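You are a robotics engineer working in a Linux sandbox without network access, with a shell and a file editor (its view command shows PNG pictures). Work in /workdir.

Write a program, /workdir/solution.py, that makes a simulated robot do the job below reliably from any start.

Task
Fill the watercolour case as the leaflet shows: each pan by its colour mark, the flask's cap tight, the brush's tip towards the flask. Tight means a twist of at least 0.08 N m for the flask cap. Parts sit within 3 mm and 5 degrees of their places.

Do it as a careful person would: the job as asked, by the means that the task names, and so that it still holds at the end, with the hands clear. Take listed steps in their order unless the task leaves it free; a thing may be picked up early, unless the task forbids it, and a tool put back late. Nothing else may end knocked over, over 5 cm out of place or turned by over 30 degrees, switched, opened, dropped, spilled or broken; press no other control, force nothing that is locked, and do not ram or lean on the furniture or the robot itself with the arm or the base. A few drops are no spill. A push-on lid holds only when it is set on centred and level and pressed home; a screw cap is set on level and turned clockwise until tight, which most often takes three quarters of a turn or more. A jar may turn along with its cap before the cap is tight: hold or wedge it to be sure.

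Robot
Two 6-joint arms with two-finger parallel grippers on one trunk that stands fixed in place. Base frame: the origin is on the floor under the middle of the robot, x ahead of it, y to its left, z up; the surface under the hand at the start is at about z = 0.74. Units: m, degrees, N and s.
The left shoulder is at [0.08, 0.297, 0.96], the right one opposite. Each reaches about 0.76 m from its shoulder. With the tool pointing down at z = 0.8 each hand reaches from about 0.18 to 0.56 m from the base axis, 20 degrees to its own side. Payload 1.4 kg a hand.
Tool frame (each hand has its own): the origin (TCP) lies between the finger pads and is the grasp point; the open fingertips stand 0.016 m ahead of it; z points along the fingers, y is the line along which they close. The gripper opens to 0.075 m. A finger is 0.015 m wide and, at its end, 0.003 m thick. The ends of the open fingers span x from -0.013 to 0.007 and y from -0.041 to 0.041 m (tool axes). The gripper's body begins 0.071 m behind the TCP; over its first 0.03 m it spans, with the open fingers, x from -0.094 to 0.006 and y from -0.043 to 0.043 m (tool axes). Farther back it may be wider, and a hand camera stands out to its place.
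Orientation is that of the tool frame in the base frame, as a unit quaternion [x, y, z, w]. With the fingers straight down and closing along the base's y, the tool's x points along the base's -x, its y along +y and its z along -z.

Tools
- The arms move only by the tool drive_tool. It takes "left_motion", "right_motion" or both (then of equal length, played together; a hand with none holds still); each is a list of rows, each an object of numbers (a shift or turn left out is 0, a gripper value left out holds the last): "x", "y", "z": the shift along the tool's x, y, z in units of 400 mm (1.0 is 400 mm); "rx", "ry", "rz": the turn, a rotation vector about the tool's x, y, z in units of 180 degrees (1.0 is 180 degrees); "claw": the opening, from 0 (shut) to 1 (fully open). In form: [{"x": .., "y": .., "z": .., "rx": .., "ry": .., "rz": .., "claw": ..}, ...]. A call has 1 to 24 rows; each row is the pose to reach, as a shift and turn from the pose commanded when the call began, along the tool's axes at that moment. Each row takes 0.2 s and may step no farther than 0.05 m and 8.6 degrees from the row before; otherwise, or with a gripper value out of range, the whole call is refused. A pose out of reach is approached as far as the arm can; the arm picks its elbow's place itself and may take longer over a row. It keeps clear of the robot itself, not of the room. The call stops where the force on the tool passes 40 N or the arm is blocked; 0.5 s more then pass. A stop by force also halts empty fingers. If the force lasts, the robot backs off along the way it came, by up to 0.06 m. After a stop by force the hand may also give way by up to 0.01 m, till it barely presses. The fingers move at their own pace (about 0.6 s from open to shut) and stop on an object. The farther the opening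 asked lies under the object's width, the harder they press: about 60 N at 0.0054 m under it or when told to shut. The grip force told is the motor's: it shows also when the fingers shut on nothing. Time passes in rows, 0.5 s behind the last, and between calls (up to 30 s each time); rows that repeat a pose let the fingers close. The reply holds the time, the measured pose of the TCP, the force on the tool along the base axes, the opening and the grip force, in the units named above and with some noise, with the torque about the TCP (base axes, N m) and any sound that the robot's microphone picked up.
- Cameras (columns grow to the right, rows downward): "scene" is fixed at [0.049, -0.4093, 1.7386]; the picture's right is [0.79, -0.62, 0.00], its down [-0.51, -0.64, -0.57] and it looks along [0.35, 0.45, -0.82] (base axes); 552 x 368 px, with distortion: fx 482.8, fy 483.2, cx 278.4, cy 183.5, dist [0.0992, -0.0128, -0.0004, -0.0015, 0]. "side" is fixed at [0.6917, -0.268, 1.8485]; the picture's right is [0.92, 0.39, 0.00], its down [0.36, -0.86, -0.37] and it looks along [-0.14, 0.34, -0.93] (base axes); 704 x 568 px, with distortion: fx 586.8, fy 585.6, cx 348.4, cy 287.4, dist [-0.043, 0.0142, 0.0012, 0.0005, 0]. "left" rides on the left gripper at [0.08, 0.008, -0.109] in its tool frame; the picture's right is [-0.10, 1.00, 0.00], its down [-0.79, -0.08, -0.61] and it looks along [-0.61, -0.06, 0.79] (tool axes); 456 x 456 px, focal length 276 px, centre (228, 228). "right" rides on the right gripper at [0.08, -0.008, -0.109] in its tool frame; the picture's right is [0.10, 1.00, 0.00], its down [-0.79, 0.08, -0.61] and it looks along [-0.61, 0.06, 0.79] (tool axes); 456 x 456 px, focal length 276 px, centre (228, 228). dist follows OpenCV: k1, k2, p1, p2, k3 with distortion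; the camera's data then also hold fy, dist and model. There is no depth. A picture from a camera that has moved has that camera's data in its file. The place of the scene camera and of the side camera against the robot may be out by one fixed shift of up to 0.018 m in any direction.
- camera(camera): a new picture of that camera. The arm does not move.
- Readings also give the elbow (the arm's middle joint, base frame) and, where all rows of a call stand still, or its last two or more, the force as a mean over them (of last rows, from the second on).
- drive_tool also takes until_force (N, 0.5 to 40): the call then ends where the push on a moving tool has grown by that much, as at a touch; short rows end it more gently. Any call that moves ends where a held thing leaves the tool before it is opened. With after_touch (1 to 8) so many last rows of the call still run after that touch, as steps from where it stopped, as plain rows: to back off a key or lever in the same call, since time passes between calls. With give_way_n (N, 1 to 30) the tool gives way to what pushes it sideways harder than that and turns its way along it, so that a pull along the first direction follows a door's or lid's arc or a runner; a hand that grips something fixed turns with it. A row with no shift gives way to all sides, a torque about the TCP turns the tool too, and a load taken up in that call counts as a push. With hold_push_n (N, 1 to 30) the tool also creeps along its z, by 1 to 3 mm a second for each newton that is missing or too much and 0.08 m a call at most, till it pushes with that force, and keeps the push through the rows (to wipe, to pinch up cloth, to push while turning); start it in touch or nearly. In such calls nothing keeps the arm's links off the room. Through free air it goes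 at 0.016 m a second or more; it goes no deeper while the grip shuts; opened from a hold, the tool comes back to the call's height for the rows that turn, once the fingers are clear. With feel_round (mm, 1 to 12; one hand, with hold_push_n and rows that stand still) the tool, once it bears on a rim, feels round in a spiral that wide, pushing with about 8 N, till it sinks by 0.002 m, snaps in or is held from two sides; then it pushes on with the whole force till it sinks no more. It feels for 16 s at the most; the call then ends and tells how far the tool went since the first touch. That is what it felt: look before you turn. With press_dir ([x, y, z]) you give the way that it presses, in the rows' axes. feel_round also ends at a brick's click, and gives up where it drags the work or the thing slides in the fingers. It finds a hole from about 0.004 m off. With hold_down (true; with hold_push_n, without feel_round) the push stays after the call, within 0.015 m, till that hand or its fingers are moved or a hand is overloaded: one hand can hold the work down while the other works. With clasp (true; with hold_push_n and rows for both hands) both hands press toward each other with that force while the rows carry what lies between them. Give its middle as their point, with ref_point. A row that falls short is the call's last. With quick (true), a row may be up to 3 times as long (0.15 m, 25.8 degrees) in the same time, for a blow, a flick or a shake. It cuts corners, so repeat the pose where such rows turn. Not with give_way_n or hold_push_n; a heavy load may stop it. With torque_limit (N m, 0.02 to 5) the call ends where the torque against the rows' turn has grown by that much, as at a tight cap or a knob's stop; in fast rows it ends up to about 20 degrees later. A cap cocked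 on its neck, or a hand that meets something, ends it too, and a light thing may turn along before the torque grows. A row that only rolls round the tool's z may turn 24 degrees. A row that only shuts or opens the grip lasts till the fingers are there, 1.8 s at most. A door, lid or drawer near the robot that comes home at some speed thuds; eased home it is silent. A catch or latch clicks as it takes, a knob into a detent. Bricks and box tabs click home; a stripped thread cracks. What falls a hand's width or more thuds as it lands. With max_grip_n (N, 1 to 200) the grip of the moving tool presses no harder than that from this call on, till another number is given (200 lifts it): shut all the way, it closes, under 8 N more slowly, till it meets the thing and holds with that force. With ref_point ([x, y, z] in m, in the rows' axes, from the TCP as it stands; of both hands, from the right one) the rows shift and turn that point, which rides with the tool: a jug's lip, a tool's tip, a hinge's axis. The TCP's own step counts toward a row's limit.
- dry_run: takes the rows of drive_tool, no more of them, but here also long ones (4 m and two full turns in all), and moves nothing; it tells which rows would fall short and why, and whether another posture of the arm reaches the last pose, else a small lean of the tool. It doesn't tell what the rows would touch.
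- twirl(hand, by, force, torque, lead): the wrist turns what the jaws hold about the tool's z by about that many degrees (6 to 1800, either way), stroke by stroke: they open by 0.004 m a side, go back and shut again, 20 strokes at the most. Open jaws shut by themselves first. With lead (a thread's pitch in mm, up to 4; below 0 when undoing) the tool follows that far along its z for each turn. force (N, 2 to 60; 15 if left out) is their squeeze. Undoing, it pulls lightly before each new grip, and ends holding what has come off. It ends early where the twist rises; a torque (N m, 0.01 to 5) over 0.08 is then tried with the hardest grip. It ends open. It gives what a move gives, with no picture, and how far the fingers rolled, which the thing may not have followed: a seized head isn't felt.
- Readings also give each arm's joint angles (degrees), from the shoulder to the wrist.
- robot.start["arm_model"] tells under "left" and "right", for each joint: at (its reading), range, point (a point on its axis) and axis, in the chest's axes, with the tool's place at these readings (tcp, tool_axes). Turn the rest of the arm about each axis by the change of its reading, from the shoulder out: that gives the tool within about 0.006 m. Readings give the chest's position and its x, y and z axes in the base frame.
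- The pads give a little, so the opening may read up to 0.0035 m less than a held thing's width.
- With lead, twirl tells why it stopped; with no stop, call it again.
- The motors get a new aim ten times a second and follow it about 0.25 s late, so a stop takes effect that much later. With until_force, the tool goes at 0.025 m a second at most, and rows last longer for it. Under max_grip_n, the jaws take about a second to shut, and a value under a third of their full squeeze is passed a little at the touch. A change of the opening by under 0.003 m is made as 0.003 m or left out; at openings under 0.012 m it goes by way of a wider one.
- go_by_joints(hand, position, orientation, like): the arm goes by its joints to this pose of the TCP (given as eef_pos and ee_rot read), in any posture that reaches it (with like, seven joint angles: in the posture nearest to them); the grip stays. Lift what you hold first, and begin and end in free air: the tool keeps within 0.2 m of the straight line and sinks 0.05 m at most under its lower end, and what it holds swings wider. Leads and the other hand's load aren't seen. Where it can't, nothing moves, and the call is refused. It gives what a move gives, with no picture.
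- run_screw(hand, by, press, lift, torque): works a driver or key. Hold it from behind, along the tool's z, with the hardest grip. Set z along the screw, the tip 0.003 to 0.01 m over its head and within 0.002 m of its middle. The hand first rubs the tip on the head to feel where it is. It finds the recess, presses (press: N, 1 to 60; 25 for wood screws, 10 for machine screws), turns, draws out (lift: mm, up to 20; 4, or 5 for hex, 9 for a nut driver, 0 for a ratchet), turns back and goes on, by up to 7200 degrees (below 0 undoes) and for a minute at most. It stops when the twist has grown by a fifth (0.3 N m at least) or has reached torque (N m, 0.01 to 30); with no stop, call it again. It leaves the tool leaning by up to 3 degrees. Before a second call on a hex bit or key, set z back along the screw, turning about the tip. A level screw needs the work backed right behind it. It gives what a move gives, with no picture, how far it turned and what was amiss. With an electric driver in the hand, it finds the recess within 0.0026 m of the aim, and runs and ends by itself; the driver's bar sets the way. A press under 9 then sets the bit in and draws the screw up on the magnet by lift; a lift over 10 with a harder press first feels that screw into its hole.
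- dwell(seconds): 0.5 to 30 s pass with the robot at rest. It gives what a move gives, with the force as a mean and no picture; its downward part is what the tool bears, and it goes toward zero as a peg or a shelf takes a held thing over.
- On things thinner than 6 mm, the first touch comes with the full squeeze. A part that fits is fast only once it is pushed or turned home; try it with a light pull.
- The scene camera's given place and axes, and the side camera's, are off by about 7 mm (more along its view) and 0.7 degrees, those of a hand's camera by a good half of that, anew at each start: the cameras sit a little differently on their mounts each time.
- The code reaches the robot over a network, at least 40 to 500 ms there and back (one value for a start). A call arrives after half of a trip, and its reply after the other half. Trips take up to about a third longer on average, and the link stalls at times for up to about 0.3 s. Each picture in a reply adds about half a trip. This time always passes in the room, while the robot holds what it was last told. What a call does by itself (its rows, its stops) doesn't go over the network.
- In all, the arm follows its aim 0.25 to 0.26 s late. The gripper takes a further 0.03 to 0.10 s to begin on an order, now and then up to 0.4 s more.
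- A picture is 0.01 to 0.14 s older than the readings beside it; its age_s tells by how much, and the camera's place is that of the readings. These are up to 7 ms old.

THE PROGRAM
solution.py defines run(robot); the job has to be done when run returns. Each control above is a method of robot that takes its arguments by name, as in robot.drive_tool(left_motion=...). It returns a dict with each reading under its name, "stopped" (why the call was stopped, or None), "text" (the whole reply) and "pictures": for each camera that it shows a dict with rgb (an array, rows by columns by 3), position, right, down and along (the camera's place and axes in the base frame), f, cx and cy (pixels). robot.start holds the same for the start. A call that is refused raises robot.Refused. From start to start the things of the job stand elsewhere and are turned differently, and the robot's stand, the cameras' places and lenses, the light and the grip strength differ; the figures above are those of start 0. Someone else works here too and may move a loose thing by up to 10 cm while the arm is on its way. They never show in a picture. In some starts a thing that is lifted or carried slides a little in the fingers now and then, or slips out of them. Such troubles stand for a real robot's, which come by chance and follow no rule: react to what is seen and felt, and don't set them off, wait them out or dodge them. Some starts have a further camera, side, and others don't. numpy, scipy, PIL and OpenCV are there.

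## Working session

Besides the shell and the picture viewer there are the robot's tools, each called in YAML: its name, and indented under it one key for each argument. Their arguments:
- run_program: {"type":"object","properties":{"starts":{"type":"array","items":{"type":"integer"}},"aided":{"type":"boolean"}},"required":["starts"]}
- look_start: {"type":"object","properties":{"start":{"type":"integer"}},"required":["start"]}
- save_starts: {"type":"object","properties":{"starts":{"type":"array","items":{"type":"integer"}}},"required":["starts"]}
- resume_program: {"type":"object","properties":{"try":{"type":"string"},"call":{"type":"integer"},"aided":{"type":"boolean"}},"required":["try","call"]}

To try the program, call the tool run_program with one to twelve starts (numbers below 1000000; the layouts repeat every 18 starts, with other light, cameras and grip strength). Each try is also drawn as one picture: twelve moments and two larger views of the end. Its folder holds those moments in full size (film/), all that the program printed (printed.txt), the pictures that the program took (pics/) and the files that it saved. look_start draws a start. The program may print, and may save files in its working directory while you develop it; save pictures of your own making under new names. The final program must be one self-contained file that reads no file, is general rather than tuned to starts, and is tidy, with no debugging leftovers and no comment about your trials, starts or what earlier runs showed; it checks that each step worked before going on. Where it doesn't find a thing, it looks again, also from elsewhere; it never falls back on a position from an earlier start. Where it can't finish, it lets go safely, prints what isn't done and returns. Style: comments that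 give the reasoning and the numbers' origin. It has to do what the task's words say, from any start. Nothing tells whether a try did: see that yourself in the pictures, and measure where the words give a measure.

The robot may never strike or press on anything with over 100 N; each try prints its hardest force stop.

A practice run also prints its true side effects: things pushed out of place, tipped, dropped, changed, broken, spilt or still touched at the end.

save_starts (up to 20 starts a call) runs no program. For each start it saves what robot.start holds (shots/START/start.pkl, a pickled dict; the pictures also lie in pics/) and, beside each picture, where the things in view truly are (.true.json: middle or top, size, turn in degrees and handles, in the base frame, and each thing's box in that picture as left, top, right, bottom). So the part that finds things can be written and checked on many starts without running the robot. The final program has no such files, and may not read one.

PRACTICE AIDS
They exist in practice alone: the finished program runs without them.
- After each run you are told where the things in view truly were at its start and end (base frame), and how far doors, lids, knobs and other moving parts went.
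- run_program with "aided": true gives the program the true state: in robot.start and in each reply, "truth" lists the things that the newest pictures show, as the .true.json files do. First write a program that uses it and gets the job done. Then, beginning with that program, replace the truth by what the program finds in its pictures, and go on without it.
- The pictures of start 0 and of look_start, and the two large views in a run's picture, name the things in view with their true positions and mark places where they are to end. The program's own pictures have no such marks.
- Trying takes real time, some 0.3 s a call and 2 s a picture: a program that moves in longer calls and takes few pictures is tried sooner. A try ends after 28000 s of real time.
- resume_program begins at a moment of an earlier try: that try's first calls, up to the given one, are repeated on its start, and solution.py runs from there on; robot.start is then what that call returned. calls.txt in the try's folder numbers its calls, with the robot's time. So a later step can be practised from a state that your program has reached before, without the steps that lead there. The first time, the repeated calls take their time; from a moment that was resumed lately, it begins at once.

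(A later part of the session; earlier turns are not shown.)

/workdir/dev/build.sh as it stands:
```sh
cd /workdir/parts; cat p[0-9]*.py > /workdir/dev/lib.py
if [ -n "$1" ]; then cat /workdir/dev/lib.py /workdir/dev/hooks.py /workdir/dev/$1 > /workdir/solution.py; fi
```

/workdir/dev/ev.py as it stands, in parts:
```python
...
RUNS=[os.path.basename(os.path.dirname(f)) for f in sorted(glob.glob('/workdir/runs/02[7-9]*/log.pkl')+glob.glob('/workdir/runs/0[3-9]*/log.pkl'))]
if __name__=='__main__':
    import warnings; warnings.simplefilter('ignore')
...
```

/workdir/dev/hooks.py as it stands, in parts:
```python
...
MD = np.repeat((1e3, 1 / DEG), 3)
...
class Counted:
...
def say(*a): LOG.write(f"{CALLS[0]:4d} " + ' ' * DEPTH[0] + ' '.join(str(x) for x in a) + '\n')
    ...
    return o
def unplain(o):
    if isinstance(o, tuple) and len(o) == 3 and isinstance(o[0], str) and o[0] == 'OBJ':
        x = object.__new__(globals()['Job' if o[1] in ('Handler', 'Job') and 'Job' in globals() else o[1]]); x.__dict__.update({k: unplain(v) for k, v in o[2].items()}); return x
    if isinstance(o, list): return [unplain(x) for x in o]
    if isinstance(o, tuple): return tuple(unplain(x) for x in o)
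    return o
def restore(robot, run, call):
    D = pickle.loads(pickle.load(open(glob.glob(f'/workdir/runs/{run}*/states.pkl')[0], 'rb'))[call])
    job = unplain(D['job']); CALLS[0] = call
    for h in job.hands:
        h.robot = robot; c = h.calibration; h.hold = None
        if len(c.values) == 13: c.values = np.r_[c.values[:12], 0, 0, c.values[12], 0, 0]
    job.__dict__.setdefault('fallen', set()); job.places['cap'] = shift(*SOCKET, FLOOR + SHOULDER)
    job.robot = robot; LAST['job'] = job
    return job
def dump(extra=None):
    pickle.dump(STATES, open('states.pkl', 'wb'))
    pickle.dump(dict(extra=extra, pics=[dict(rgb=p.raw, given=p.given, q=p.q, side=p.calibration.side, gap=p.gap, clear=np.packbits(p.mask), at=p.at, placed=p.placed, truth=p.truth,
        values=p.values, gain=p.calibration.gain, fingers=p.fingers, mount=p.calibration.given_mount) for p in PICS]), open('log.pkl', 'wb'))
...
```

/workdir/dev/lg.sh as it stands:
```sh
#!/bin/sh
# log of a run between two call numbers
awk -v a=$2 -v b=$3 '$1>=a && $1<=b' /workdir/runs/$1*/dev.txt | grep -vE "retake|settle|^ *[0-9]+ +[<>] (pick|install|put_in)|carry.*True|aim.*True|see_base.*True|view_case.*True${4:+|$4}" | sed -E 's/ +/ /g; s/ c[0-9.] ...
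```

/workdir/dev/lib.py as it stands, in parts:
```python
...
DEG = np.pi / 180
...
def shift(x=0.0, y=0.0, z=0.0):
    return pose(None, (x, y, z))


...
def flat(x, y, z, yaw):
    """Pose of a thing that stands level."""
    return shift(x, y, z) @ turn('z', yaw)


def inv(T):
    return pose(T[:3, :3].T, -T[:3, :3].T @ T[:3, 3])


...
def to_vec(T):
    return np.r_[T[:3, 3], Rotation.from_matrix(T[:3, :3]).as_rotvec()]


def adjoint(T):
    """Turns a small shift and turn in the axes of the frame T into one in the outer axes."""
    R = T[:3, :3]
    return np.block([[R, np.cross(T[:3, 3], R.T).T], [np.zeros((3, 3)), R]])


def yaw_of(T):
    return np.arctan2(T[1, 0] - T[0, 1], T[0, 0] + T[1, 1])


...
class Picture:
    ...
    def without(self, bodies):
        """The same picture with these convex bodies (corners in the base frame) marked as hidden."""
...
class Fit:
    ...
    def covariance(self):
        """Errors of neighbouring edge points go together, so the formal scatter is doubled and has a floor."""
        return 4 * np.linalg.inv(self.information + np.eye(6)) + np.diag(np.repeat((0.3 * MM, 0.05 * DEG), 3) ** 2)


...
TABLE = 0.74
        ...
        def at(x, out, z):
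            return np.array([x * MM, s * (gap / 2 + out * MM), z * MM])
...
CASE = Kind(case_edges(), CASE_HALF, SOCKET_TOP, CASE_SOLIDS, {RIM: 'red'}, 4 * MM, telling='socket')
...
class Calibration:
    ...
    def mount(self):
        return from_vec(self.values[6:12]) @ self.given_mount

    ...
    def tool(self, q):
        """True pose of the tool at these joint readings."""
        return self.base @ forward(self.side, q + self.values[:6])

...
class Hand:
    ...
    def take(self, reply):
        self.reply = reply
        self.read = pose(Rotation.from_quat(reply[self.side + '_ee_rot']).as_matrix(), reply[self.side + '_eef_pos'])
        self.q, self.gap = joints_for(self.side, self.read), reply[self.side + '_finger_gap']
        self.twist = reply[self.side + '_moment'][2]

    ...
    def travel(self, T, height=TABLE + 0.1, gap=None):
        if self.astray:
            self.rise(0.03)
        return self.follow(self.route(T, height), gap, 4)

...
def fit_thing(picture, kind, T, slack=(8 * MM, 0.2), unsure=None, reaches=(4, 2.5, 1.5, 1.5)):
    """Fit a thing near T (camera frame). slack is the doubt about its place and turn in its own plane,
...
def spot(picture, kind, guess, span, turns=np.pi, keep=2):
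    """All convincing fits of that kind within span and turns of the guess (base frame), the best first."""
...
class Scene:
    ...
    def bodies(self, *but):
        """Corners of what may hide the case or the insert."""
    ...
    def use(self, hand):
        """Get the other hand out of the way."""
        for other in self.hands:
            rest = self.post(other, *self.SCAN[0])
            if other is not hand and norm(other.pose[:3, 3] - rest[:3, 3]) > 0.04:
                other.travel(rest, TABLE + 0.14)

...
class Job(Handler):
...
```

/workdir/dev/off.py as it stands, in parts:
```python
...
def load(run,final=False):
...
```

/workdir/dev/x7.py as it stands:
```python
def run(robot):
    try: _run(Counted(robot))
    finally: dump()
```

View /tmp/v.png

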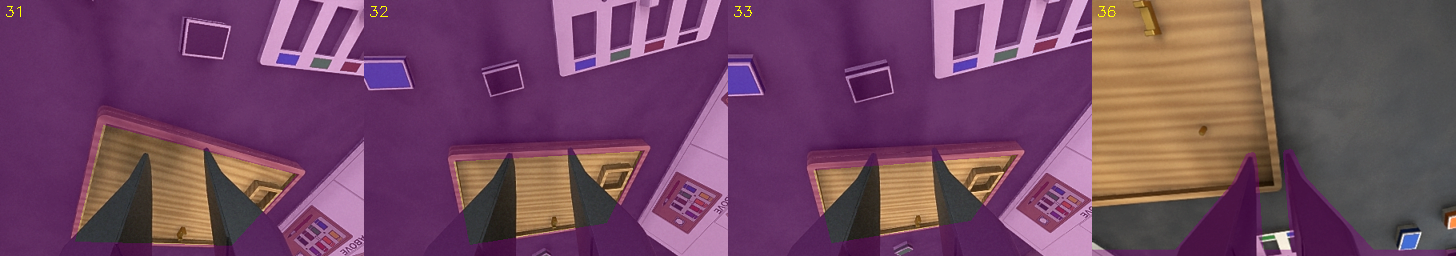

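```bash
cd /workdir/dev; cat > t31.py <<'EOF'
from off import *
import re
src=open('hooks.py').read()
exec(src[src.index('def unplain'):src.index('def restore')])
def job_of(run,call=None):
    D=pickle.load(open(glob.glob(f'/workdir/runs/{run}*/states.pkl')[0],'rb'))
    return unplain(pickle.loads(D[call or min(D)])['job'])
if __name__=='__main__':
  for run,side in (('031_start110',0),('032_start112',1),('032_start116',0)):
    c=job_of(run).hands[side].calibration
    Ts=[c.tool(q)@c.mount@f.T for q,f,pl in c.views]
    M=np.median([[*T[:2,3],yaw_of(T)] for T in Ts],0)
    for T,(q,f,pl) in zip(Ts,c.views): print(run,(q/DEG).round(),pl,f.count,round(f.share,2),(to_vec(inv(flat(*M[:2],TABLE,M[2]))@T)*MD).round(1))
  ps,_=load('032_start117'); p=ps[36]; s=object.__new__(Job); s.at=dict(p.at); s.placed=set()
  view=p.without(s.bodies())
  f=fit_thing(view,CASE,inv(p.T)@s.at['case'],reaches=(8,5,2.5,1.5,1.5)); J=adjoint(inv(shift(-.1215,.03,.03)))[:2]
  print(f.count,f.share,f.parts,np.sqrt(np.diag(J@f.covariance()@J.T))*1e3,to_vec(inv(s.at['case'])@f.world)*MD)
EOF
python3 t31.py
```

```text
031_start110 [-31.  54.  46.  42.  -0.  -0.] 0 309 0.93 [-5.   1.1  4.9  0.6 -0.5  0.2]
031_start110 [-26.  53.  30.  68.  -9. -37.] 0 320 1.0 [ 1.3 -0.5  2.7 -0.2 -0.1 -0.1]
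031_start110 [-24.  71.  15.  63. -18. -22.] 0 312 1.0 [ 0.3  1.1 -2.4  0.1  0.3 -0. ]
031_start110 [-41.  68.  20.  60.  17.   6.] 2 324 0.98 [ -4.9  10.2 -16.    1.8   1.    0. ]
031_start110 [-26.  23.  86.  37. -10.   8.] 2 319 0.98 [ 1.8 -0.7  1.  -0.2 -0.1  0. ]
031_start110 [-46.  33.  68.  49.  20.  11.] 2 323 0.98 [-0.3 -0.7 -0.1  0.   0.  -0.1]
031_start110 [-36.  52.  53.  40.   8.  29.] 2 305 0.96 [ 2.8 -0.   1.6 -0.1 -0.1  0.1]
032_start112 [26. 56. 53. 49.  0. -0.] 0 190 0.8 [ 7.5 11.5 -8.2 -0.9 -1.6 -1.4]
032_start112 [ 41.  43.  81.  34. -36. -74.] 0 269 0.99 [-1.3  1.8  0.4  0.1 -0.1  0.1]
032_start112 [ 39.  58.  35.  73. -24. -31.] 0 308 0.99 [ 0.2 -1.1  0.  -0.   0.1 -0.1]
032_start112 [ 26.  35.  91.  20.  -5. -30.] 0 253 0.97 [ 0.9 -0.4  0.4  0.1 -0.  -0. ]
032_start112 [ 25.   7. 118.  16.   1.   1.] 0 324 0.98 [ 0.   0.  -0.8 -0.   0.1 -0. ]
032_start112 [10. 49. 50. 66. 27. 67.] 0 357 1.0 [-0.3 -0.4 -0.1 -0.   0.   0. ]
032_start112 [11. 42. 82. 33. 34. 74.] 0 318 1.0 [-1.4  2.6  0.7  0.  -0.2  0.3]
032_start116 [-48.  52.  62.  36.  -0.   0.] 0 267 1.0 [ 0.6  0.1  0.3  0.1 -0.1 -0.1]
032_start116 [-26.  64.  25.  83. -37. -71.] 0 295 0.99 [ -7.5  -9.9 -12.4  -2.1   1.2   0.1]
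032_start116 [-47.  70.  25.  71. -10. -67.] 0 252 1.0 [ 1.8  1.6  1.   0.1 -0.1  0. ]
032_start116 [-29.  36.  77.  47. -30. -47.] 0 322 1.0 [-1.3  0.7  0.6  0.1 -0.1  0.1]
032_start116 [-42.  16. 109.  19.  -8.   9.] 0 317 0.96 [ 1.2 -0.6  0.1 -0.   0.  -0.2]
032_start116 [-63.  34.  79.  44.  27.  44.] 0 303 0.96 [ 0.   0.   0.1  0.  -0.   0.1]
032_start116 [-67.  59.  33.  78.  34.  67.] 0 347 0.96 [-0.3 -0.8  0.6 -0.1 -0.1 -0.1]
87 1.0 {np.str_('rim'): (np.int64(48), np.int64(48)), np.str_('walls'): (np.int64(39), np.int64(39))} [0.34 3.79] [-1.2   0.06 -0.51 -0.05  0.35  0.31]
```

```bash
cd /workdir/dev; cat > x11.py <<'EOF'
def run(robot):
    robot = Counted(robot)
    old = restore(robot, '032_start116', 93); CALLS[0] = 0
    job = Job(robot); job.at = old.at
    for h, o in zip(job.hands, old.hands): h.calibration = o.calibration
    hand = job.hands[0]; c = hand.calibration; job.use(hand)
    qs = [v[0] for v in c.views]
    def look(tag):
        p = hand.look(); f = spot(p, CASE, job.at['case'], 0.04, 8 * DEG, 4)
        say(tag, np.array(hand.reply['left_joint angles']), p.q / DEG, f and to_vec(inv(job.at['case']) @ f[0].world) * MD, np.array(hand.reply['left_ft_force']))
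    for k in (0, 1, 1, 2, 1, 3, 1, 0, 2, 0, 1):
        hand.travel(c.tool(qs[k]), gap=0.075); look(k)
        if k == 1:
            hand.take(robot.dwell(seconds=2)); look('  dwell')
    dump()
EOF
sh build.sh x11.py
```

```text
(no output)
```

run_program:
  starts: [116]
  aided: true

```text
start 116: the program ran to its end; ended at 63 s after 54 calls; force stops 0; side effects: none; picture: runs/036_start116/film.png
truly, at the start (base frame, m): watercolour case middle [0.471, -0.151, 0.752], turned -86.0 degrees; pan insert middle [0.691, 0.159, 0.751], turned -179.0 degrees; paint pan middle [0.462, -0.419, 0.747], turned -94.0 degrees; paint pan middle [0.289, 0.002, 0.747], turned 130.0 degrees; paint pan middle [0.3, 0.088, 0.747], turned 168.0 degrees; paint pan middle [0.446, -0.574, 0.747], turned 64.0 degrees; paint pan middle [0.388, 0.036, 0.747], turned -1.0 degrees; paint pan middle [0.281, -0.341, 0.747], turned -146.0 degrees; paint pan middle [0.328, -0.428, 0.747], turned 134.0 degrees; paint pan middle [0.502, 0.111, 0.747], turned 136.0 degrees; water flask middle [0.517, -0.325, 0.764], turned -145.0 degrees; wash brush middle [0.59, -0.364, 0.757], turned -90.0 degrees; flask cap middle [0.44, -0.477, 0.747], turned -30.0 degrees; brush rest middle [0.59, -0.356, 0.748], turned -90.0 degrees
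truly, at the end (base frame, m): watercolour case middle [0.471, -0.151, 0.752], turned -86.0 degrees; pan insert middle [0.691, 0.159, 0.751], turned -179.0 degrees; paint pan middle [0.462, -0.419, 0.747], turned -94.0 degrees; paint pan middle [0.289, 0.002, 0.747], turned 130.0 degrees; paint pan middle [0.3, 0.088, 0.747], turned 168.0 degrees; paint pan middle [0.446, -0.574, 0.747], turned 64.0 degrees; paint pan middle [0.388, 0.036, 0.747], turned -1.0 degrees; paint pan middle [0.281, -0.341, 0.747], turned -146.0 degrees; paint pan middle [0.328, -0.428, 0.747], turned 134.0 degrees; paint pan middle [0.502, 0.111, 0.747], turned 136.0 degrees; water flask middle [0.517, -0.325, 0.764], turned -145.0 degrees; wash brush middle [0.59, -0.364, 0.757], turned -90.0 degrees; flask cap middle [0.44, -0.477, 0.747], turned -30.0 degrees; brush rest middle [0.59, -0.356, 0.748], turned -90.0 degrees; leaflet middle [0.849, -0.192, 0.873], turned -86.0 degrees
```

```bash
cd /workdir; cat runs/036_start116/dev.txt | sed -E 's/ +/ /g' | cut -c1-200
```

```text
 8 0 [48.3 51.9 0. 61.1 36.3 89.6 0.3] [-48.4 51.9 61.2 36.3 -0.4 0.3] [ 0.2 0.9 0.7 0.1 -0.2 -0.1] [0. 0.4 0.4]
 11 retake 1 [-0.1 -1.3 2.5 -1.2 0.1 -0. ] elbow 26
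 11 1 [ 25.6 66.6 0. 23.2 83.7 53.1 -70.8] [-25.6 65.3 25.8 82.6 -36.8 -70.9] [-1.2 0. -2.2 -0.5 0.3 -0. ] [ 6.4 -2.2 -0.9]
 14 retake 1 [-0.1 -0.9 1.7 -0.7 0.1 -0. ] elbow 27
 14 dwell [ 25.6 65.2 0. 25.5 82.8 53.1 -70.8] [-25.6 64.3 27.3 82. -36.8 -70.9] [ 2.2 5.6 3.1 0.2 -0.2 -0. ] [ 0.6 -1. -1. ]
 17 retake 1 [-0.1 -1.7 3.4 -1.6 0.1 0. ] elbow 25
 17 1 [ 25.8 64.4 0. 22.8 84. 53.1 -70.6] [-25.8 63.2 25.2 82.9 -36.8 -70.7] [ 3.8 4. 3.1 0.2 -0.1 -0.2] [ 1.8 -0.7 0. ]
 20 retake 1 [-0.1 -1.6 3.1 -1.4 0.1 -0. ] elbow 25
 20 dwell [ 25.8 64.4 0. 22.9 84. 53.1 -70.6] [-25.8 63.2 25.3 82.9 -36.8 -70.7] [ 3.7 4. 3.2 0.2 -0.1 -0.2] [ 1.6 0.1 -1. ]
 24 retake 2 [-0.1 -0.6 1.2 -0.5 -0. 0. ] elbow 30
 24 2 [ 47.7 69.5 0. 27.9 69.2 80.4 -66.7] [-47.8 68.6 29.7 68.3 -9.5 -66.7] [ 1.2 0.8 0.3 0.1 -0.1 -0.1] [-3.4 5.6 -1.2]
 27 retake 1 [-0.1 -0.9 1.7 -0.6 0.1 -0.1] elbow 28
 27 1 [ 25.6 63.1 0. 25.5 82.2 53.2 -70.5] [-25.6 62. 27.7 81.3 -36.8 -70.6] [ 1.6 3.4 2.6 0.1 -0.1 -0.2] [ 1.3 -0.8 0.2]
 30 retake 1 [-0.1 -0.8 1.5 -0.6 0.1 -0.1] elbow 28
 30 dwell [ 25.6 63.1 0. 25.5 82.2 53.2 -70.5] [-25.6 62. 27.7 81.3 -36.8 -70.6] [ 1.7 3.4 2.5 0.2 -0.1 -0.2] [ 2.5 -0.8 -1.1]
 33 retake 1 [-0.1 -0.2 0.2 0. 0. -0.1] elbow 79
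 33 3 [ 29.3 36.8 0. 78.7 47.2 59.9 -47. ] [-29.4 36.6 79. 47.2 -30.1 -47. ] [ 1.4 -0.7 1.6 0.2 -0.2 -0.3] [-1.5 0.9 -1.8]
 37 retake 2 [-0. -0.9 1.7 -0.7 -0. -0.2] elbow 26
 37 1 [ 25.7 66.3 0. 23.5 83.7 53.2 -70.8] [-25.8 65. 26.1 82.5 -36.8 -70.9] [-6.1 -7.2 -9.4 -1.7 0.9 0. ] [ 5.4 -2.6 1. ]
 40 retake 1 [-0.1 -1. 2. -0.9 0.1 0. ] elbow 26
 40 dwell [ 25.7 66.3 0. 24. 83.6 53.2 -70.8] [-25.8 65.3 25.9 82.7 -36.7 -70.8] [ 1.9 5.9 3. 0.2 -0.2 0. ] [ 5.6 -2.6 -0.3]
 43 retake 1 [-0.1 -0. -1.1 -0. -0. -0. ] elbow 64
 43 0 [48. 51.5 0. 64.4 35.7 89.7 0.4] [-48.1 51.4 63.6 35.6 -0.3 0.4] [ 1.5 -0.3 0.8 0.2 -0.2 -0.2] [-2.6 2.2 -2. ]
 46 retake 1 [-0.1 -0.7 1.3 -0.5 -0. 0.1] elbow 28
 46 2 [ 47.5 69.6 0. 26.8 69.9 80.2 -67. ] [-47.6 68.8 28.5 69.1 -9.8 -67. ] [-0.2 0.9 0.4 0. -0.1 -0.1] [ 1.8 -2.4 0.2]
 48 0 [47.9 52. 0. 62.2 36. 90. 0.1] [-48. 51.9 62.4 36. -0. 0.2] [ 1.7 -0.5 0.8 0.2 -0.2 -0.2] [ 2.8 -3.8 -0.2]
 51 retake 1 [-0.1 -1.5 2.9 -1.4 0.1 0. ] elbow 25
 51 1 [ 25.8 66.9 0. 23.1 83.9 53.1 -70.6] [-25.9 65.7 25.5 82.8 -36.8 -70.7] [-2.3 -2.1 -4.5 -0.9 0.5 -0. ] [ 5.5 -3.1 0.1]
 54 retake 1 [-0.1 -1.9 3.8 -1.9 0. -0.1] elbow 26
 54 dwell [ 25.8 66.8 0. 23.6 83.8 53.1 -70.6] [-25.8 65.6 26. 82.7 -36.8 -70.7] [ 2.2 5.5 3.1 0.2 -0.2 -0. ] [ 6.5 -2.2 0.3]
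```

```bash
cd /workdir/dev; F="see_held.*True|sits.*True|close_on.*True|see p.*True|CHECK|< achieve|tip_in.*True|stroke True|< search|< put_back|see_base"; sh lg.sh 032_start112 489 870 "$F" 120| head -50; echo; sh lg.sh 032_start114 262 416 "$F" 120 | head -24
```

```text
 489 > achieve green
 510 tip_in <green right w32 l20 g30.7> (328.1,-83.0,10.8,-0.2) 0 = False [ 0.1 4.7 6.9 1.7 -2.5 1.3]
 523 tip_in <green right w32 l20 g30.7> (329.7,-85.1,11.0,-0.2) 1 = False [ 5.8 -1.5 7. -0.1 -4. 0.9]
 537 tip_in <green right w32 l20 g30.7> (328.8,-82.8,10.9,0.1) 2 = False [ 7.1 -4. 6.8 -0.8 -4.3 0.9]
 552 sits p123 green = False fit40/0.80 [ 0.3 0.4 0.5 0.1 0.2 -0.1] true(331,-86,12,0,t0)
 555 > achieve brown
 574 tip_in <brown right w32 l0 g31.0> (363.9,-82.7,11.3,0.3) 0 = False [ 1.3 0.9 6. 0.9 -2.9 0.9]
 586 aim <brown right w32 l0 g31.0> (-12.0,-7.0,-727.6,0.0) 24.0m = False 
 586 > put_back <brown right w32 l0 g31.0>
 615 > achieve black
 641 > achieve flask
 661 tip_in <flask right w32 l5 g31.0> (464.6,-45.3,10.6,90.2) 0 = False [ 5.2 2.8 12.1 -2.7 -0.8 0.7]
 674 tip_in <flask right w32 l5 g31.0> (465.5,-46.6,11.0,89.9) 1 = False [-0.6 -1.1 11.7 -2.9 -0.3 0.5]
 687 aim <flask right w32 l5 g31.0> (88.0,30.0,-727.6,90.0) 29.5m = False 
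 687 > put_back <flask right w32 l5 g31.0>
 723 > achieve cap
 723 > set_aside cap
 723 < set_aside = False 
 723 > bring_case
 723 case_route = [way15(390.0,-80.0,0.0,-49.9),[]] 
 739 case_route = [None,[]] 
 739 < bring_case = True 
 761 hook -1 1.5 -0.33205325089025184 8.424289918727235
 766 hook -1 1.5 -0.15023164739114137 8.424289918727235
 772 hook -1 -0.5 -1.7183704410240752 8.424289918727235
 778 hook -1 3.5 0.10366012209961362 8.424289918727235
 778 tip_on <cap right w29 l0 g27.7> (475.1,-124.8,50.8,-134.1) 0 = False [-2.4 0.8 8.5 1.9 3.1 0.6]
 788 hook -1 3.5 -1.860051695083187 7.07114001241349
 794 hook -1 -0.5 -2.4520507540591874 7.07114001241349
 794 tip_on <cap right w29 l0 g27.7> (475.9,-126.5,50.7,-134.2) 1 = True [ 0.7 -1. 4.6 1.7 2.4 0.7]
 794 > tighten
 850 nudge 0.14 0.0274
 851 nudge 0.18 0.0274
 852 nudge 0.21 0.0274
 860 STOPPED drive_tool stopped in row 3 (right hand): the torque grew by the amount asked; the commanded pose is now th
 860 stroke False -0.02 0.02 0.0274 [ -1.1 0.9 0.6 -2.3 -2.7 -84.3]
 861 nudge 0.2 0.0274
 867 < tighten = True 
 867 > achieve brush

 262 > achieve red
 279 tip_in <red left w21 l0 g20.1> (391.9,-1.3,11.8,-177.7) 0 = False [-2.9 0.3 4.7 0.5 0.5 0.3]
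 289 sits p72 red = False fit25/0.37 [-1.1 1.2 0.3 -0.2 -0.2 0. ] true(384,-5,18,2,t0)
 292 sits p73 red = False fit36/0.53 [ 1.1 -0.8 -0.3 0.2 0.1 0.2] true(384,-5,18,2,t0)
 295 sits p74 red = False fit23/0.35 [-1.8 0.6 0.1 -0.1 -0.3 -0.1] true(384,-5,18,2,t0)
 301 see_askew p76 red 15.0m 261.8m = False (391.7,-2.4,12.7,-177.4)t0true(384,-5,18,2,t0)
 301 > search red
 306 see_askew p77 red 120.0m 3141.6m = True (385.7,-4.6,15.4,-177.0)t3true(384,-5,18,2,t0)
 312 see_askew p78 red 15.0m 261.8m = True (384.1,-5.4,18.3,-177.7)t1true(384,-5,18,2,t0)
 327 > achieve purple
 348 > achieve blue
 370 tip_in <blue left w21 l5 g19.8> (461.0,50.0,11.7,2.1) 0 = False [-2.7 2.5 4.7 0.7 0.4 -0.1]
 380 sits p90 blue = False fit51/0.75 [-0.1 -0.3 0.3 0.2 -0.1 0.8] true(461,48,12,-177,t13)
 383 sits p91 blue = False fit48/0.71 [-1.5 1.2 0.6 0.4 -0. 5.2] true(461,48,12,-177,t13)
 386 sits p92 blue = False fit53/0.85 [-1.3 1.8 0.9 0.3 -0. 4.8] true(461,48,12,-177,t13)
 391 see_askew p94 blue 15.0m 261.8m = True (461.7,56.6,14.7,-177.7)t14true(461,48,12,-177,t13)
 394 see_askew p95 blue 15.0m 261.8m = True (460.4,46.9,14.5,-177.6)t2true(461,48,12,-177,t13)
 397 see_askew p96 blue 15.0m 261.8m = True (461.5,47.2,14.3,-177.9)t5true(461,48,12,-177,t13)
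 415 > achieve green
```

```bash
cd /workdir && wc -l parts/*.py dev/hooks.py dev/x7.py && cat parts/p1_geom.py parts/p4_hand.py
```

```text
   147 parts/p1_geom.py
   279 parts/p2_vision.py
   166 parts/p3_models.py
   211 parts/p4_hand.py
   407 parts/p5_find.py
   242 parts/p6_plan.py
   227 parts/p7_job.py
   320 parts/p8_steps.py
   132 dev/hooks.py
     3 dev/x7.py
  2134 total
import copy
import functools
import itertools

import cv2
import numpy as np
from scipy.optimize import least_squares, linear_sum_assignment
from scipy.spatial.transform import Rotation

MM = 1e-3
DEG = np.pi / 180
UP = np.array([0.0, 0.0, 1.0])


# ---------------------------------------------------------------- poses (4 x 4 matrices)

def pose(R=None, p=(0, 0, 0)):
    T = np.eye(4)
    if R is not None:
        T[:3, :3] = R
    T[:3, 3] = p
    return T


def shift(x=0.0, y=0.0, z=0.0):
    return pose(None, (x, y, z))


def turn(axis, angle):
    """Turn about the x, y or z axis."""
    i, j = {'x': (1, 2), 'y': (2, 0), 'z': (0, 1)}[axis]
    T = np.eye(4)
    T[i, i] = T[j, j] = np.cos(angle)
    T[j, i] = np.sin(angle)
    T[i, j] = -T[j, i]
    return T


def flat(x, y, z, yaw):
    """Pose of a thing that stands level."""
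    return shift(x, y, z) @ turn('z', yaw)


def inv(T):
    return pose(T[:3, :3].T, -T[:3, :3].T @ T[:3, 3])


def apply(T, points):
    return np.asarray(points) @ T[:3, :3].T + T[:3, 3]


def from_vec(v):
    """Pose from a shift and a rotation vector."""
    return pose(cv2.Rodrigues(np.array(v[3:6], float))[0], v[:3])


def to_vec(T):
    return np.r_[T[:3, 3], Rotation.from_matrix(T[:3, :3]).as_rotvec()]


def adjoint(T):
    """Turns a small shift and turn in the axes of the frame T into one in the outer axes."""
    R = T[:3, :3]
    return np.block([[R, np.cross(T[:3, 3], R.T).T], [np.zeros((3, 3)), R]])


def yaw_of(T):
    return np.arctan2(T[1, 0] - T[0, 1], T[0, 0] + T[1, 1])


def tilt_of(T):
    return np.arccos(np.clip(T[2, 2], -1, 1))


def level(T):
    return flat(*T[:3, 3], yaw_of(T))


def wrap(angle, period=2 * np.pi):
    return (angle + period / 2) % period - period / 2


def norm(v):
    return np.linalg.norm(v, axis=-1)


def unit(v):
    v = np.asarray(v, float)
    return v / np.maximum(norm(v), 1e-12)[..., None]


def between(A, B, share):
    """The pose a share of the way from A to B."""
    return A @ from_vec(share * to_vec(inv(A) @ B))


# ---------------------------------------------------------------- the arms' geometry
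# Link sizes and joint ranges are those of robot.start["arm_model"]. The six angles are: azimuth,
# shoulder, elbow, wrist pitch, wrist yaw and roll, with the same sense for both arms.

ARM_BASE = {'left': np.array([0.06, 0.3, 0.96]), 'right': np.array([0.06, -0.3, 0.96])}
SHOULDER_OUT, UPPER_ARM, FOREARM, WRIST_LINK = 0.02, 0.264, (0.245, 0.06), 0.074
TCP_OUT, TCP_AHEAD = 0.044, 0.1663       # the TCP from where the last two axes cross
FINGERS_DOWN = pose(np.diag([-1.0, 1.0, -1.0]))
JOINT_LOW = np.array([-140, -88, 14, -88, -88, -118]) * DEG    # the elbow is straight at 14 degrees
JOINT_HIGH = np.array([140, 118, 175, 88, 88, 118]) * DEG


def joint_frames(side, q):
    """Frames at the six joints and of the tool."""
    links = [pose(None, ARM_BASE[side]) @ turn('z', q[0]),
             shift(SHOULDER_OUT) @ turn('y', q[1]),
             shift(z=UPPER_ARM) @ turn('y', q[2] - np.pi / 2),
             shift(FOREARM[0], 0, FOREARM[1]) @ turn('y', q[3] - np.pi / 2),
             shift(z=-WRIST_LINK) @ turn('x', q[4]),
             turn('z', q[5]),
             shift(-TCP_OUT, 0, -TCP_AHEAD) @ FINGERS_DOWN]
    return list(itertools.accumulate(links, np.matmul))


def forward(side, q):
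    return joint_frames(side, q)[-1]


def joints_for(side, T):
    """Joint angles for one tool pose or a stack of them; beyond the arm's length the elbow comes out straight."""
    x, z = T[..., :3, 0], T[..., :3, 2]
    wrist = T[..., :3, 3] - TCP_OUT * x - TCP_AHEAD * z - ARM_BASE[side]
    azimuth = np.arctan2(wrist[..., 1], wrist[..., 0])
    c, s = np.cos(azimuth), np.sin(azimuth)
    wrist_yaw = np.arcsin(np.clip(c * z[..., 1] - s * z[..., 0], -1, 1))
    pitch = np.arctan2(-(c * z[..., 0] + s * z[..., 1]), -z[..., 2])
    out = np.hypot(wrist[..., 0], wrist[..., 1]) - SHOULDER_OUT + WRIST_LINK * np.sin(pitch)
    up = wrist[..., 2] + WRIST_LINK * np.cos(pitch)
    forearm = np.hypot(*FOREARM)
    bend = np.arccos(np.clip((out ** 2 + up ** 2 - UPPER_ARM ** 2 - forearm ** 2) / (2 * UPPER_ARM * forearm), -1, 1))
    shoulder = np.arctan2(out, up) - np.arctan2(forearm * np.sin(bend), UPPER_ARM + forearm * np.cos(bend))
    elbow = bend + np.arctan2(FOREARM[1], FOREARM[0])
    ahead = np.stack([c * np.cos(pitch), s * np.cos(pitch), -np.sin(pitch)], -1)
    roll = np.arctan2(-(ahead * T[..., :3, 1]).sum(-1), -(ahead * x).sum(-1))
    return np.stack([azimuth, shoulder, elbow, pitch - shoulder - elbow + np.pi, wrist_yaw, roll], -1)


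def tool_pose(p, heading, lean=0.0, side_lean=0.0):
    """Fingers down with the camera behind them as seen along heading; lean swings the tips ahead."""
    return flat(*p, heading) @ turn('y', -lean) @ turn('x', side_lean) @ FINGERS_DOWN



# ---------------------------------------------------------------- one arm with its camera

class Calibration:
    """What lies between an arm's readings and the truth: an offset for each joint (6 values), the camera's
    place on its mount (6) and a shift and tilt of the arm's base (5). It is found from views of the case,
    which is known to stand level on the table, and from the look of the fingers."""

    # The task names errors of 2 to 6 degrees at the tool, and about 4 mm and 0.4 degrees at the mount.
    SPREAD = np.r_[[1 * DEG] * 3, [2.5 * DEG] * 3, [4 * MM] * 3, [0.5 * DEG] * 3, [15 * MM] * 3, [0.6 * DEG] * 2]
    PLAY = 0.12 * DEG            # the joints' backlash, which no offset accounts for

    def __init__(self, side, given_mount):
        self.side, self.given_mount = side, given_mount
        self.values, self.gain = np.zeros(len(self.SPREAD)), np.ones(3)
        self.views, self.fingers, self.anchors = [], None, {}

    @property
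    def known(self):
        return len(self.views) > 3

    @property
    def mount(self):
        return from_vec(self.values[6:12]) @ self.given_mount

    @property
    def base(self):
        return shift(*ARM_BASE[self.side]) @ from_vec([*self.values[12:], 0]) @ shift(*-ARM_BASE[self.side])

    def tool(self, q):
        """True pose of the tool at these joint readings."""
        return self.base @ forward(self.side, q + self.values[:6])

    def readings(self, T):
        """Joint readings at which the tool truly is at T."""
        return joints_for(self.side, inv(self.base) @ T) - self.values[:6]

    def slopes(self, q, T):
        """How each value shifts and turns a frame T that rides on the camera, in that frame's axes."""
        frames = [inv(T) @ self.base @ F for F in joint_frames(self.side, q + self.values[:6])]
        joints = [adjoint(F)[:, axis] for F, axis in zip(frames, (5, 4, 4, 4, 3, 5))]
        return np.column_stack([*joints, adjoint(frames[6]), adjoint(inv(T) @ shift(*ARM_BASE[self.side]))[:, :5]])

    def solve(self):
        """Least squares over the views (joint readings, fit, number of the case's place at the time)."""
        places = {place: self.tool(q) @ self.mount @ fit.T for q, fit, place in self.views}
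        places = {place: flat(*T[:2, 3], TABLE, yaw_of(T)) for place, T in places.items()}
        count = len(self.values)
        unknowns = np.eye(count + 3 * len(places))
        own, of_place = unknowns[:count], dict(zip(places, unknowns[count:].reshape(-1, 3, len(unknowns))))
        usual = tool_pose((0.35, ARM_BASE[self.side][1], 0.8), 0.0)
        for iteration in range(8):
            terms = []          # slopes, what is missing, and its covariance
            for q, fit, place in self.views:
                T = self.tool(q) @ self.mount @ fit.T
                J = self.slopes(q, T)
                terms.append((J @ own - np.eye(6)[:, (0, 1, 5)] @ of_place[place], to_vec(inv(T) @ places[place]),
                              fit.covariance() + self.PLAY ** 2 * J[:, :6] @ J[:, :6].T))
            if self.fingers:
                terms.append((own[6:12], to_vec(inv(self.mount @ self.fingers.T)), self.fingers.covariance()))
            for place in self.anchors.keys() & places.keys():      # where the other arm has seen the case
                terms.append((of_place[place], to_vec(inv(places[place]) @ self.anchors[place])[[0, 1, 5]],
                              np.diag([2 * MM, 2 * MM, 0.5 * DEG]) ** 2))
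            # However the tool is turned from its reading, the task puts its place within some millimetres.
            q = joints_for(self.side, usual)
            J = self.slopes(q, self.tool(q))[:3]
            J[:, 6:12] = 0
            terms.append((J @ own, (inv(self.tool(q)) @ usual)[:3, 3], np.eye(3) * (6 * MM) ** 2))
            normal = own.T @ np.diag(self.SPREAD ** -2 - 1) @ own + unknowns
            right = -own.T @ (self.values / self.SPREAD ** 2)
            for J, miss, covariance in terms:
                weight = np.linalg.inv(covariance)
                if iteration > 2:          # by now a view that still disagrees is a wrong one
                    weight /= 1 + miss @ weight @ miss / 20
                normal += J.T @ weight @ J
                right += J.T @ weight @ miss
            step = np.linalg.solve(normal, right)
            self.values = self.values + own @ step
            for place, rows in of_place.items():
                x, y, yaw = rows @ step
                places[place] = places[place] @ flat(x, y, 0, yaw)


class Hand:
    """Moves one arm in true poses. The rows of a call count from the last command, so that is kept here."""

    # Friction leaves each joint about this far short of its command, so it is led by as much.
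    LEAD = np.array([0.2, 0.7, 0.5, 0.35, 0.3, 0.35]) * DEG
    FULL_GAP = 0.075
    BODY_ROW = 312               # the gripper's body fills the hand camera's picture from here down

    def __init__(self, robot, side):
        self.robot, self.side = robot, side
        self.outward = 1 if side == 'left' else -1
        self.take(robot.dwell(seconds=0.5))
        self.command, self.astray, self.hold = self.read, False, None
        given = Picture(robot.camera(camera=side)['pictures'][side]).given
        self.calibration = Calibration(side, inv(self.read) @ given)

    def take(self, reply):
        self.reply = reply
        self.read = pose(Rotation.from_quat(reply[self.side + '_ee_rot']).as_matrix(), reply[self.side + '_eef_pos'])
        self.q, self.gap = joints_for(self.side, self.read), reply[self.side + '_finger_gap']
        self.twist = reply[self.side + '_moment'][2]

    @property
    def pose(self):
        return self.calibration.tool(self.q)

    def azimuth(self, p):
        return np.arctan2(*(np.asarray(p)[:2] - ARM_BASE[self.side][:2])[::-1])

    def margin(self, T):
        """Angle to the nearest joint limit at one true pose or a stack of them."""
        q = self.calibration.readings(T)
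        return np.minimum(q - JOINT_LOW, JOINT_HIGH - q).min(-1)

    def drive(self, commands, gap=None, **options):
        """Send the commands (poses as read) in as few calls as may be. False if the arm was stopped."""
        steps = []
        for T in commands:          # a row may step 0.05 m and 8.6 degrees
            last = steps[-1] if steps else self.command
            change = to_vec(inv(last) @ T)
            count = 1 + int(max(norm(change[:3]) / 0.048, norm(change[3:]) / (8 * DEG)))
            steps += [between(last, T, (k + 1) / count) for k in range(count)]
        while steps:
            batch, steps = steps[:20], steps[20:]          # 20 rows stay under half a turn
            rows = [dict(zip(('x', 'y', 'z', 'rx', 'ry', 'rz'),
                             map(float, to_vec(inv(self.command) @ T).round(7) / np.repeat((0.4, np.pi), 3))))
                    for T in batch]
            if gap is not None:
                rows[0]['claw'] = float(np.clip(gap / self.FULL_GAP, 0, 1))
            self.take(self.robot.drive_tool(**{self.side + '_motion': rows}, **options))
            if self.reply['stopped']:
                self.command, self.astray = self.read, True
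                return False
            self.command = batch[-1]
        return True

    def fingers(self, gap):
        self.drive([self.command], gap)

    def follow(self, path, gap=None, rest=1, **options):
        """Go along true poses, each joint led by its friction in the way that it has to move, and rest for some rows."""
        commands, before = [], self.q
        for q in self.calibration.readings(np.array(path)):
            lead = self.LEAD * np.clip((q - before) / (0.15 * DEG), -1, 1)
            commands.append(forward(self.side, np.clip(q + lead, JOINT_LOW, JOINT_HIGH)))
            before = q
        return self.drive(commands + rest * commands[-1:], gap, **options)

    def move(self, *goals, speed=0.1, gap=None, **options):
        """In straight lines through the goals at about that many metres a second; a row takes 0.2 s."""
        path = [self.pose]
        for T in goals:
            start = path[-1]
            change = to_vec(inv(start) @ T)
            count = 1 + int(max(norm(change[:3]), 0.25 * norm(change[3:])) / (0.2 * speed))
            path += [between(start, T, (k + 1) / count) for k in range(count)]
        return self.follow(path[1:], gap, **options)

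    def lifted(self, T, rise):
        """T raised; where that would overstretch the arm it is also drawn towards the shoulder."""
        inward = unit(ARM_BASE[self.side][:2] - T[:2, 3])
        raised = np.array([shift(*inward * back, max(rise, 0.0)) @ T for back in np.arange(0, 0.1, 0.004)])
        return raised[np.argmax(self.margin(raised) >= min(self.margin(T), 10 * DEG) - 1e-6)]

    def rise(self, by, speed=0.1):
        """Straight up into free air, where go_by_joints can make a lost command known again."""
        done = self.move(self.lifted(self.pose, by), speed=speed)
        if self.astray:
            T = self.read
            try:
                self.take(self.robot.go_by_joints(
                    hand=self.side, position=T[:3, 3].tolist(), like=list(self.reply[self.side + '_joint angles']),
                    orientation=Rotation.from_matrix(T[:3, :3]).as_quat().tolist()))
                self.command, self.astray = T, False
            except self.robot.Refused:
                pass
        return done

    def route(self, T, height):
        """A way to T with evenly turning joints and with the TCP at that height or above."""
        start = self.pose
        ends = [self.lifted(end, height - end[2, 3]) for end in (start, T)]
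        q = self.calibration.readings(np.array(ends))
        count = 1 + int(max(abs(q[1] - q[0]).max() / (7 * DEG), norm(ends[1][:3, 3] - ends[0][:3, 3]) / 0.035))
        across = [self.calibration.tool(q[0] + (q[1] - q[0]) * k / count) for k in range(count + 1)]
        across = [self.lifted(step, height - step[2, 3]) for step in across]
        up, down = ([between(a, b, share) for share in np.linspace(0, 1, 2 + int(norm(a[:3, 3] - b[:3, 3]) / 0.02))[1:-1]]
                    for a, b in ((start, ends[0]), (ends[1], T)))
        path = up + across + down + [T]
        return [b for a, b in zip([start] + path, path) if norm(to_vec(inv(a) @ b)) > 1e-4] or [T]

    def travel(self, T, height=TABLE + 0.1, gap=None):
        if self.astray:
            self.rise(0.03)
        return self.follow(self.route(T, height), gap, 4)

    def look(self):
        """A picture from the hand, with the fingers masked and the camera's true pose in T."""
        for _ in range(3):          # a picture is older than its pose, so the arm must have come to rest
            picture = Picture(self.robot.camera(camera=self.side)['pictures'][self.side], self.calibration)
            crept, self.q = abs(picture.q - self.q).max(), picture.q
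            if crept < 0.15 * DEG:
                break
        picture.clear[self.BODY_ROW:] = 0
        for hull in finger_hulls(self.gap):       # an unknown mount may be off by 7 mm, or 14 pixels
            picture.cover(apply(inv(self.calibration.mount), hull), 2 if self.calibration.fingers else 14)
        return picture
```

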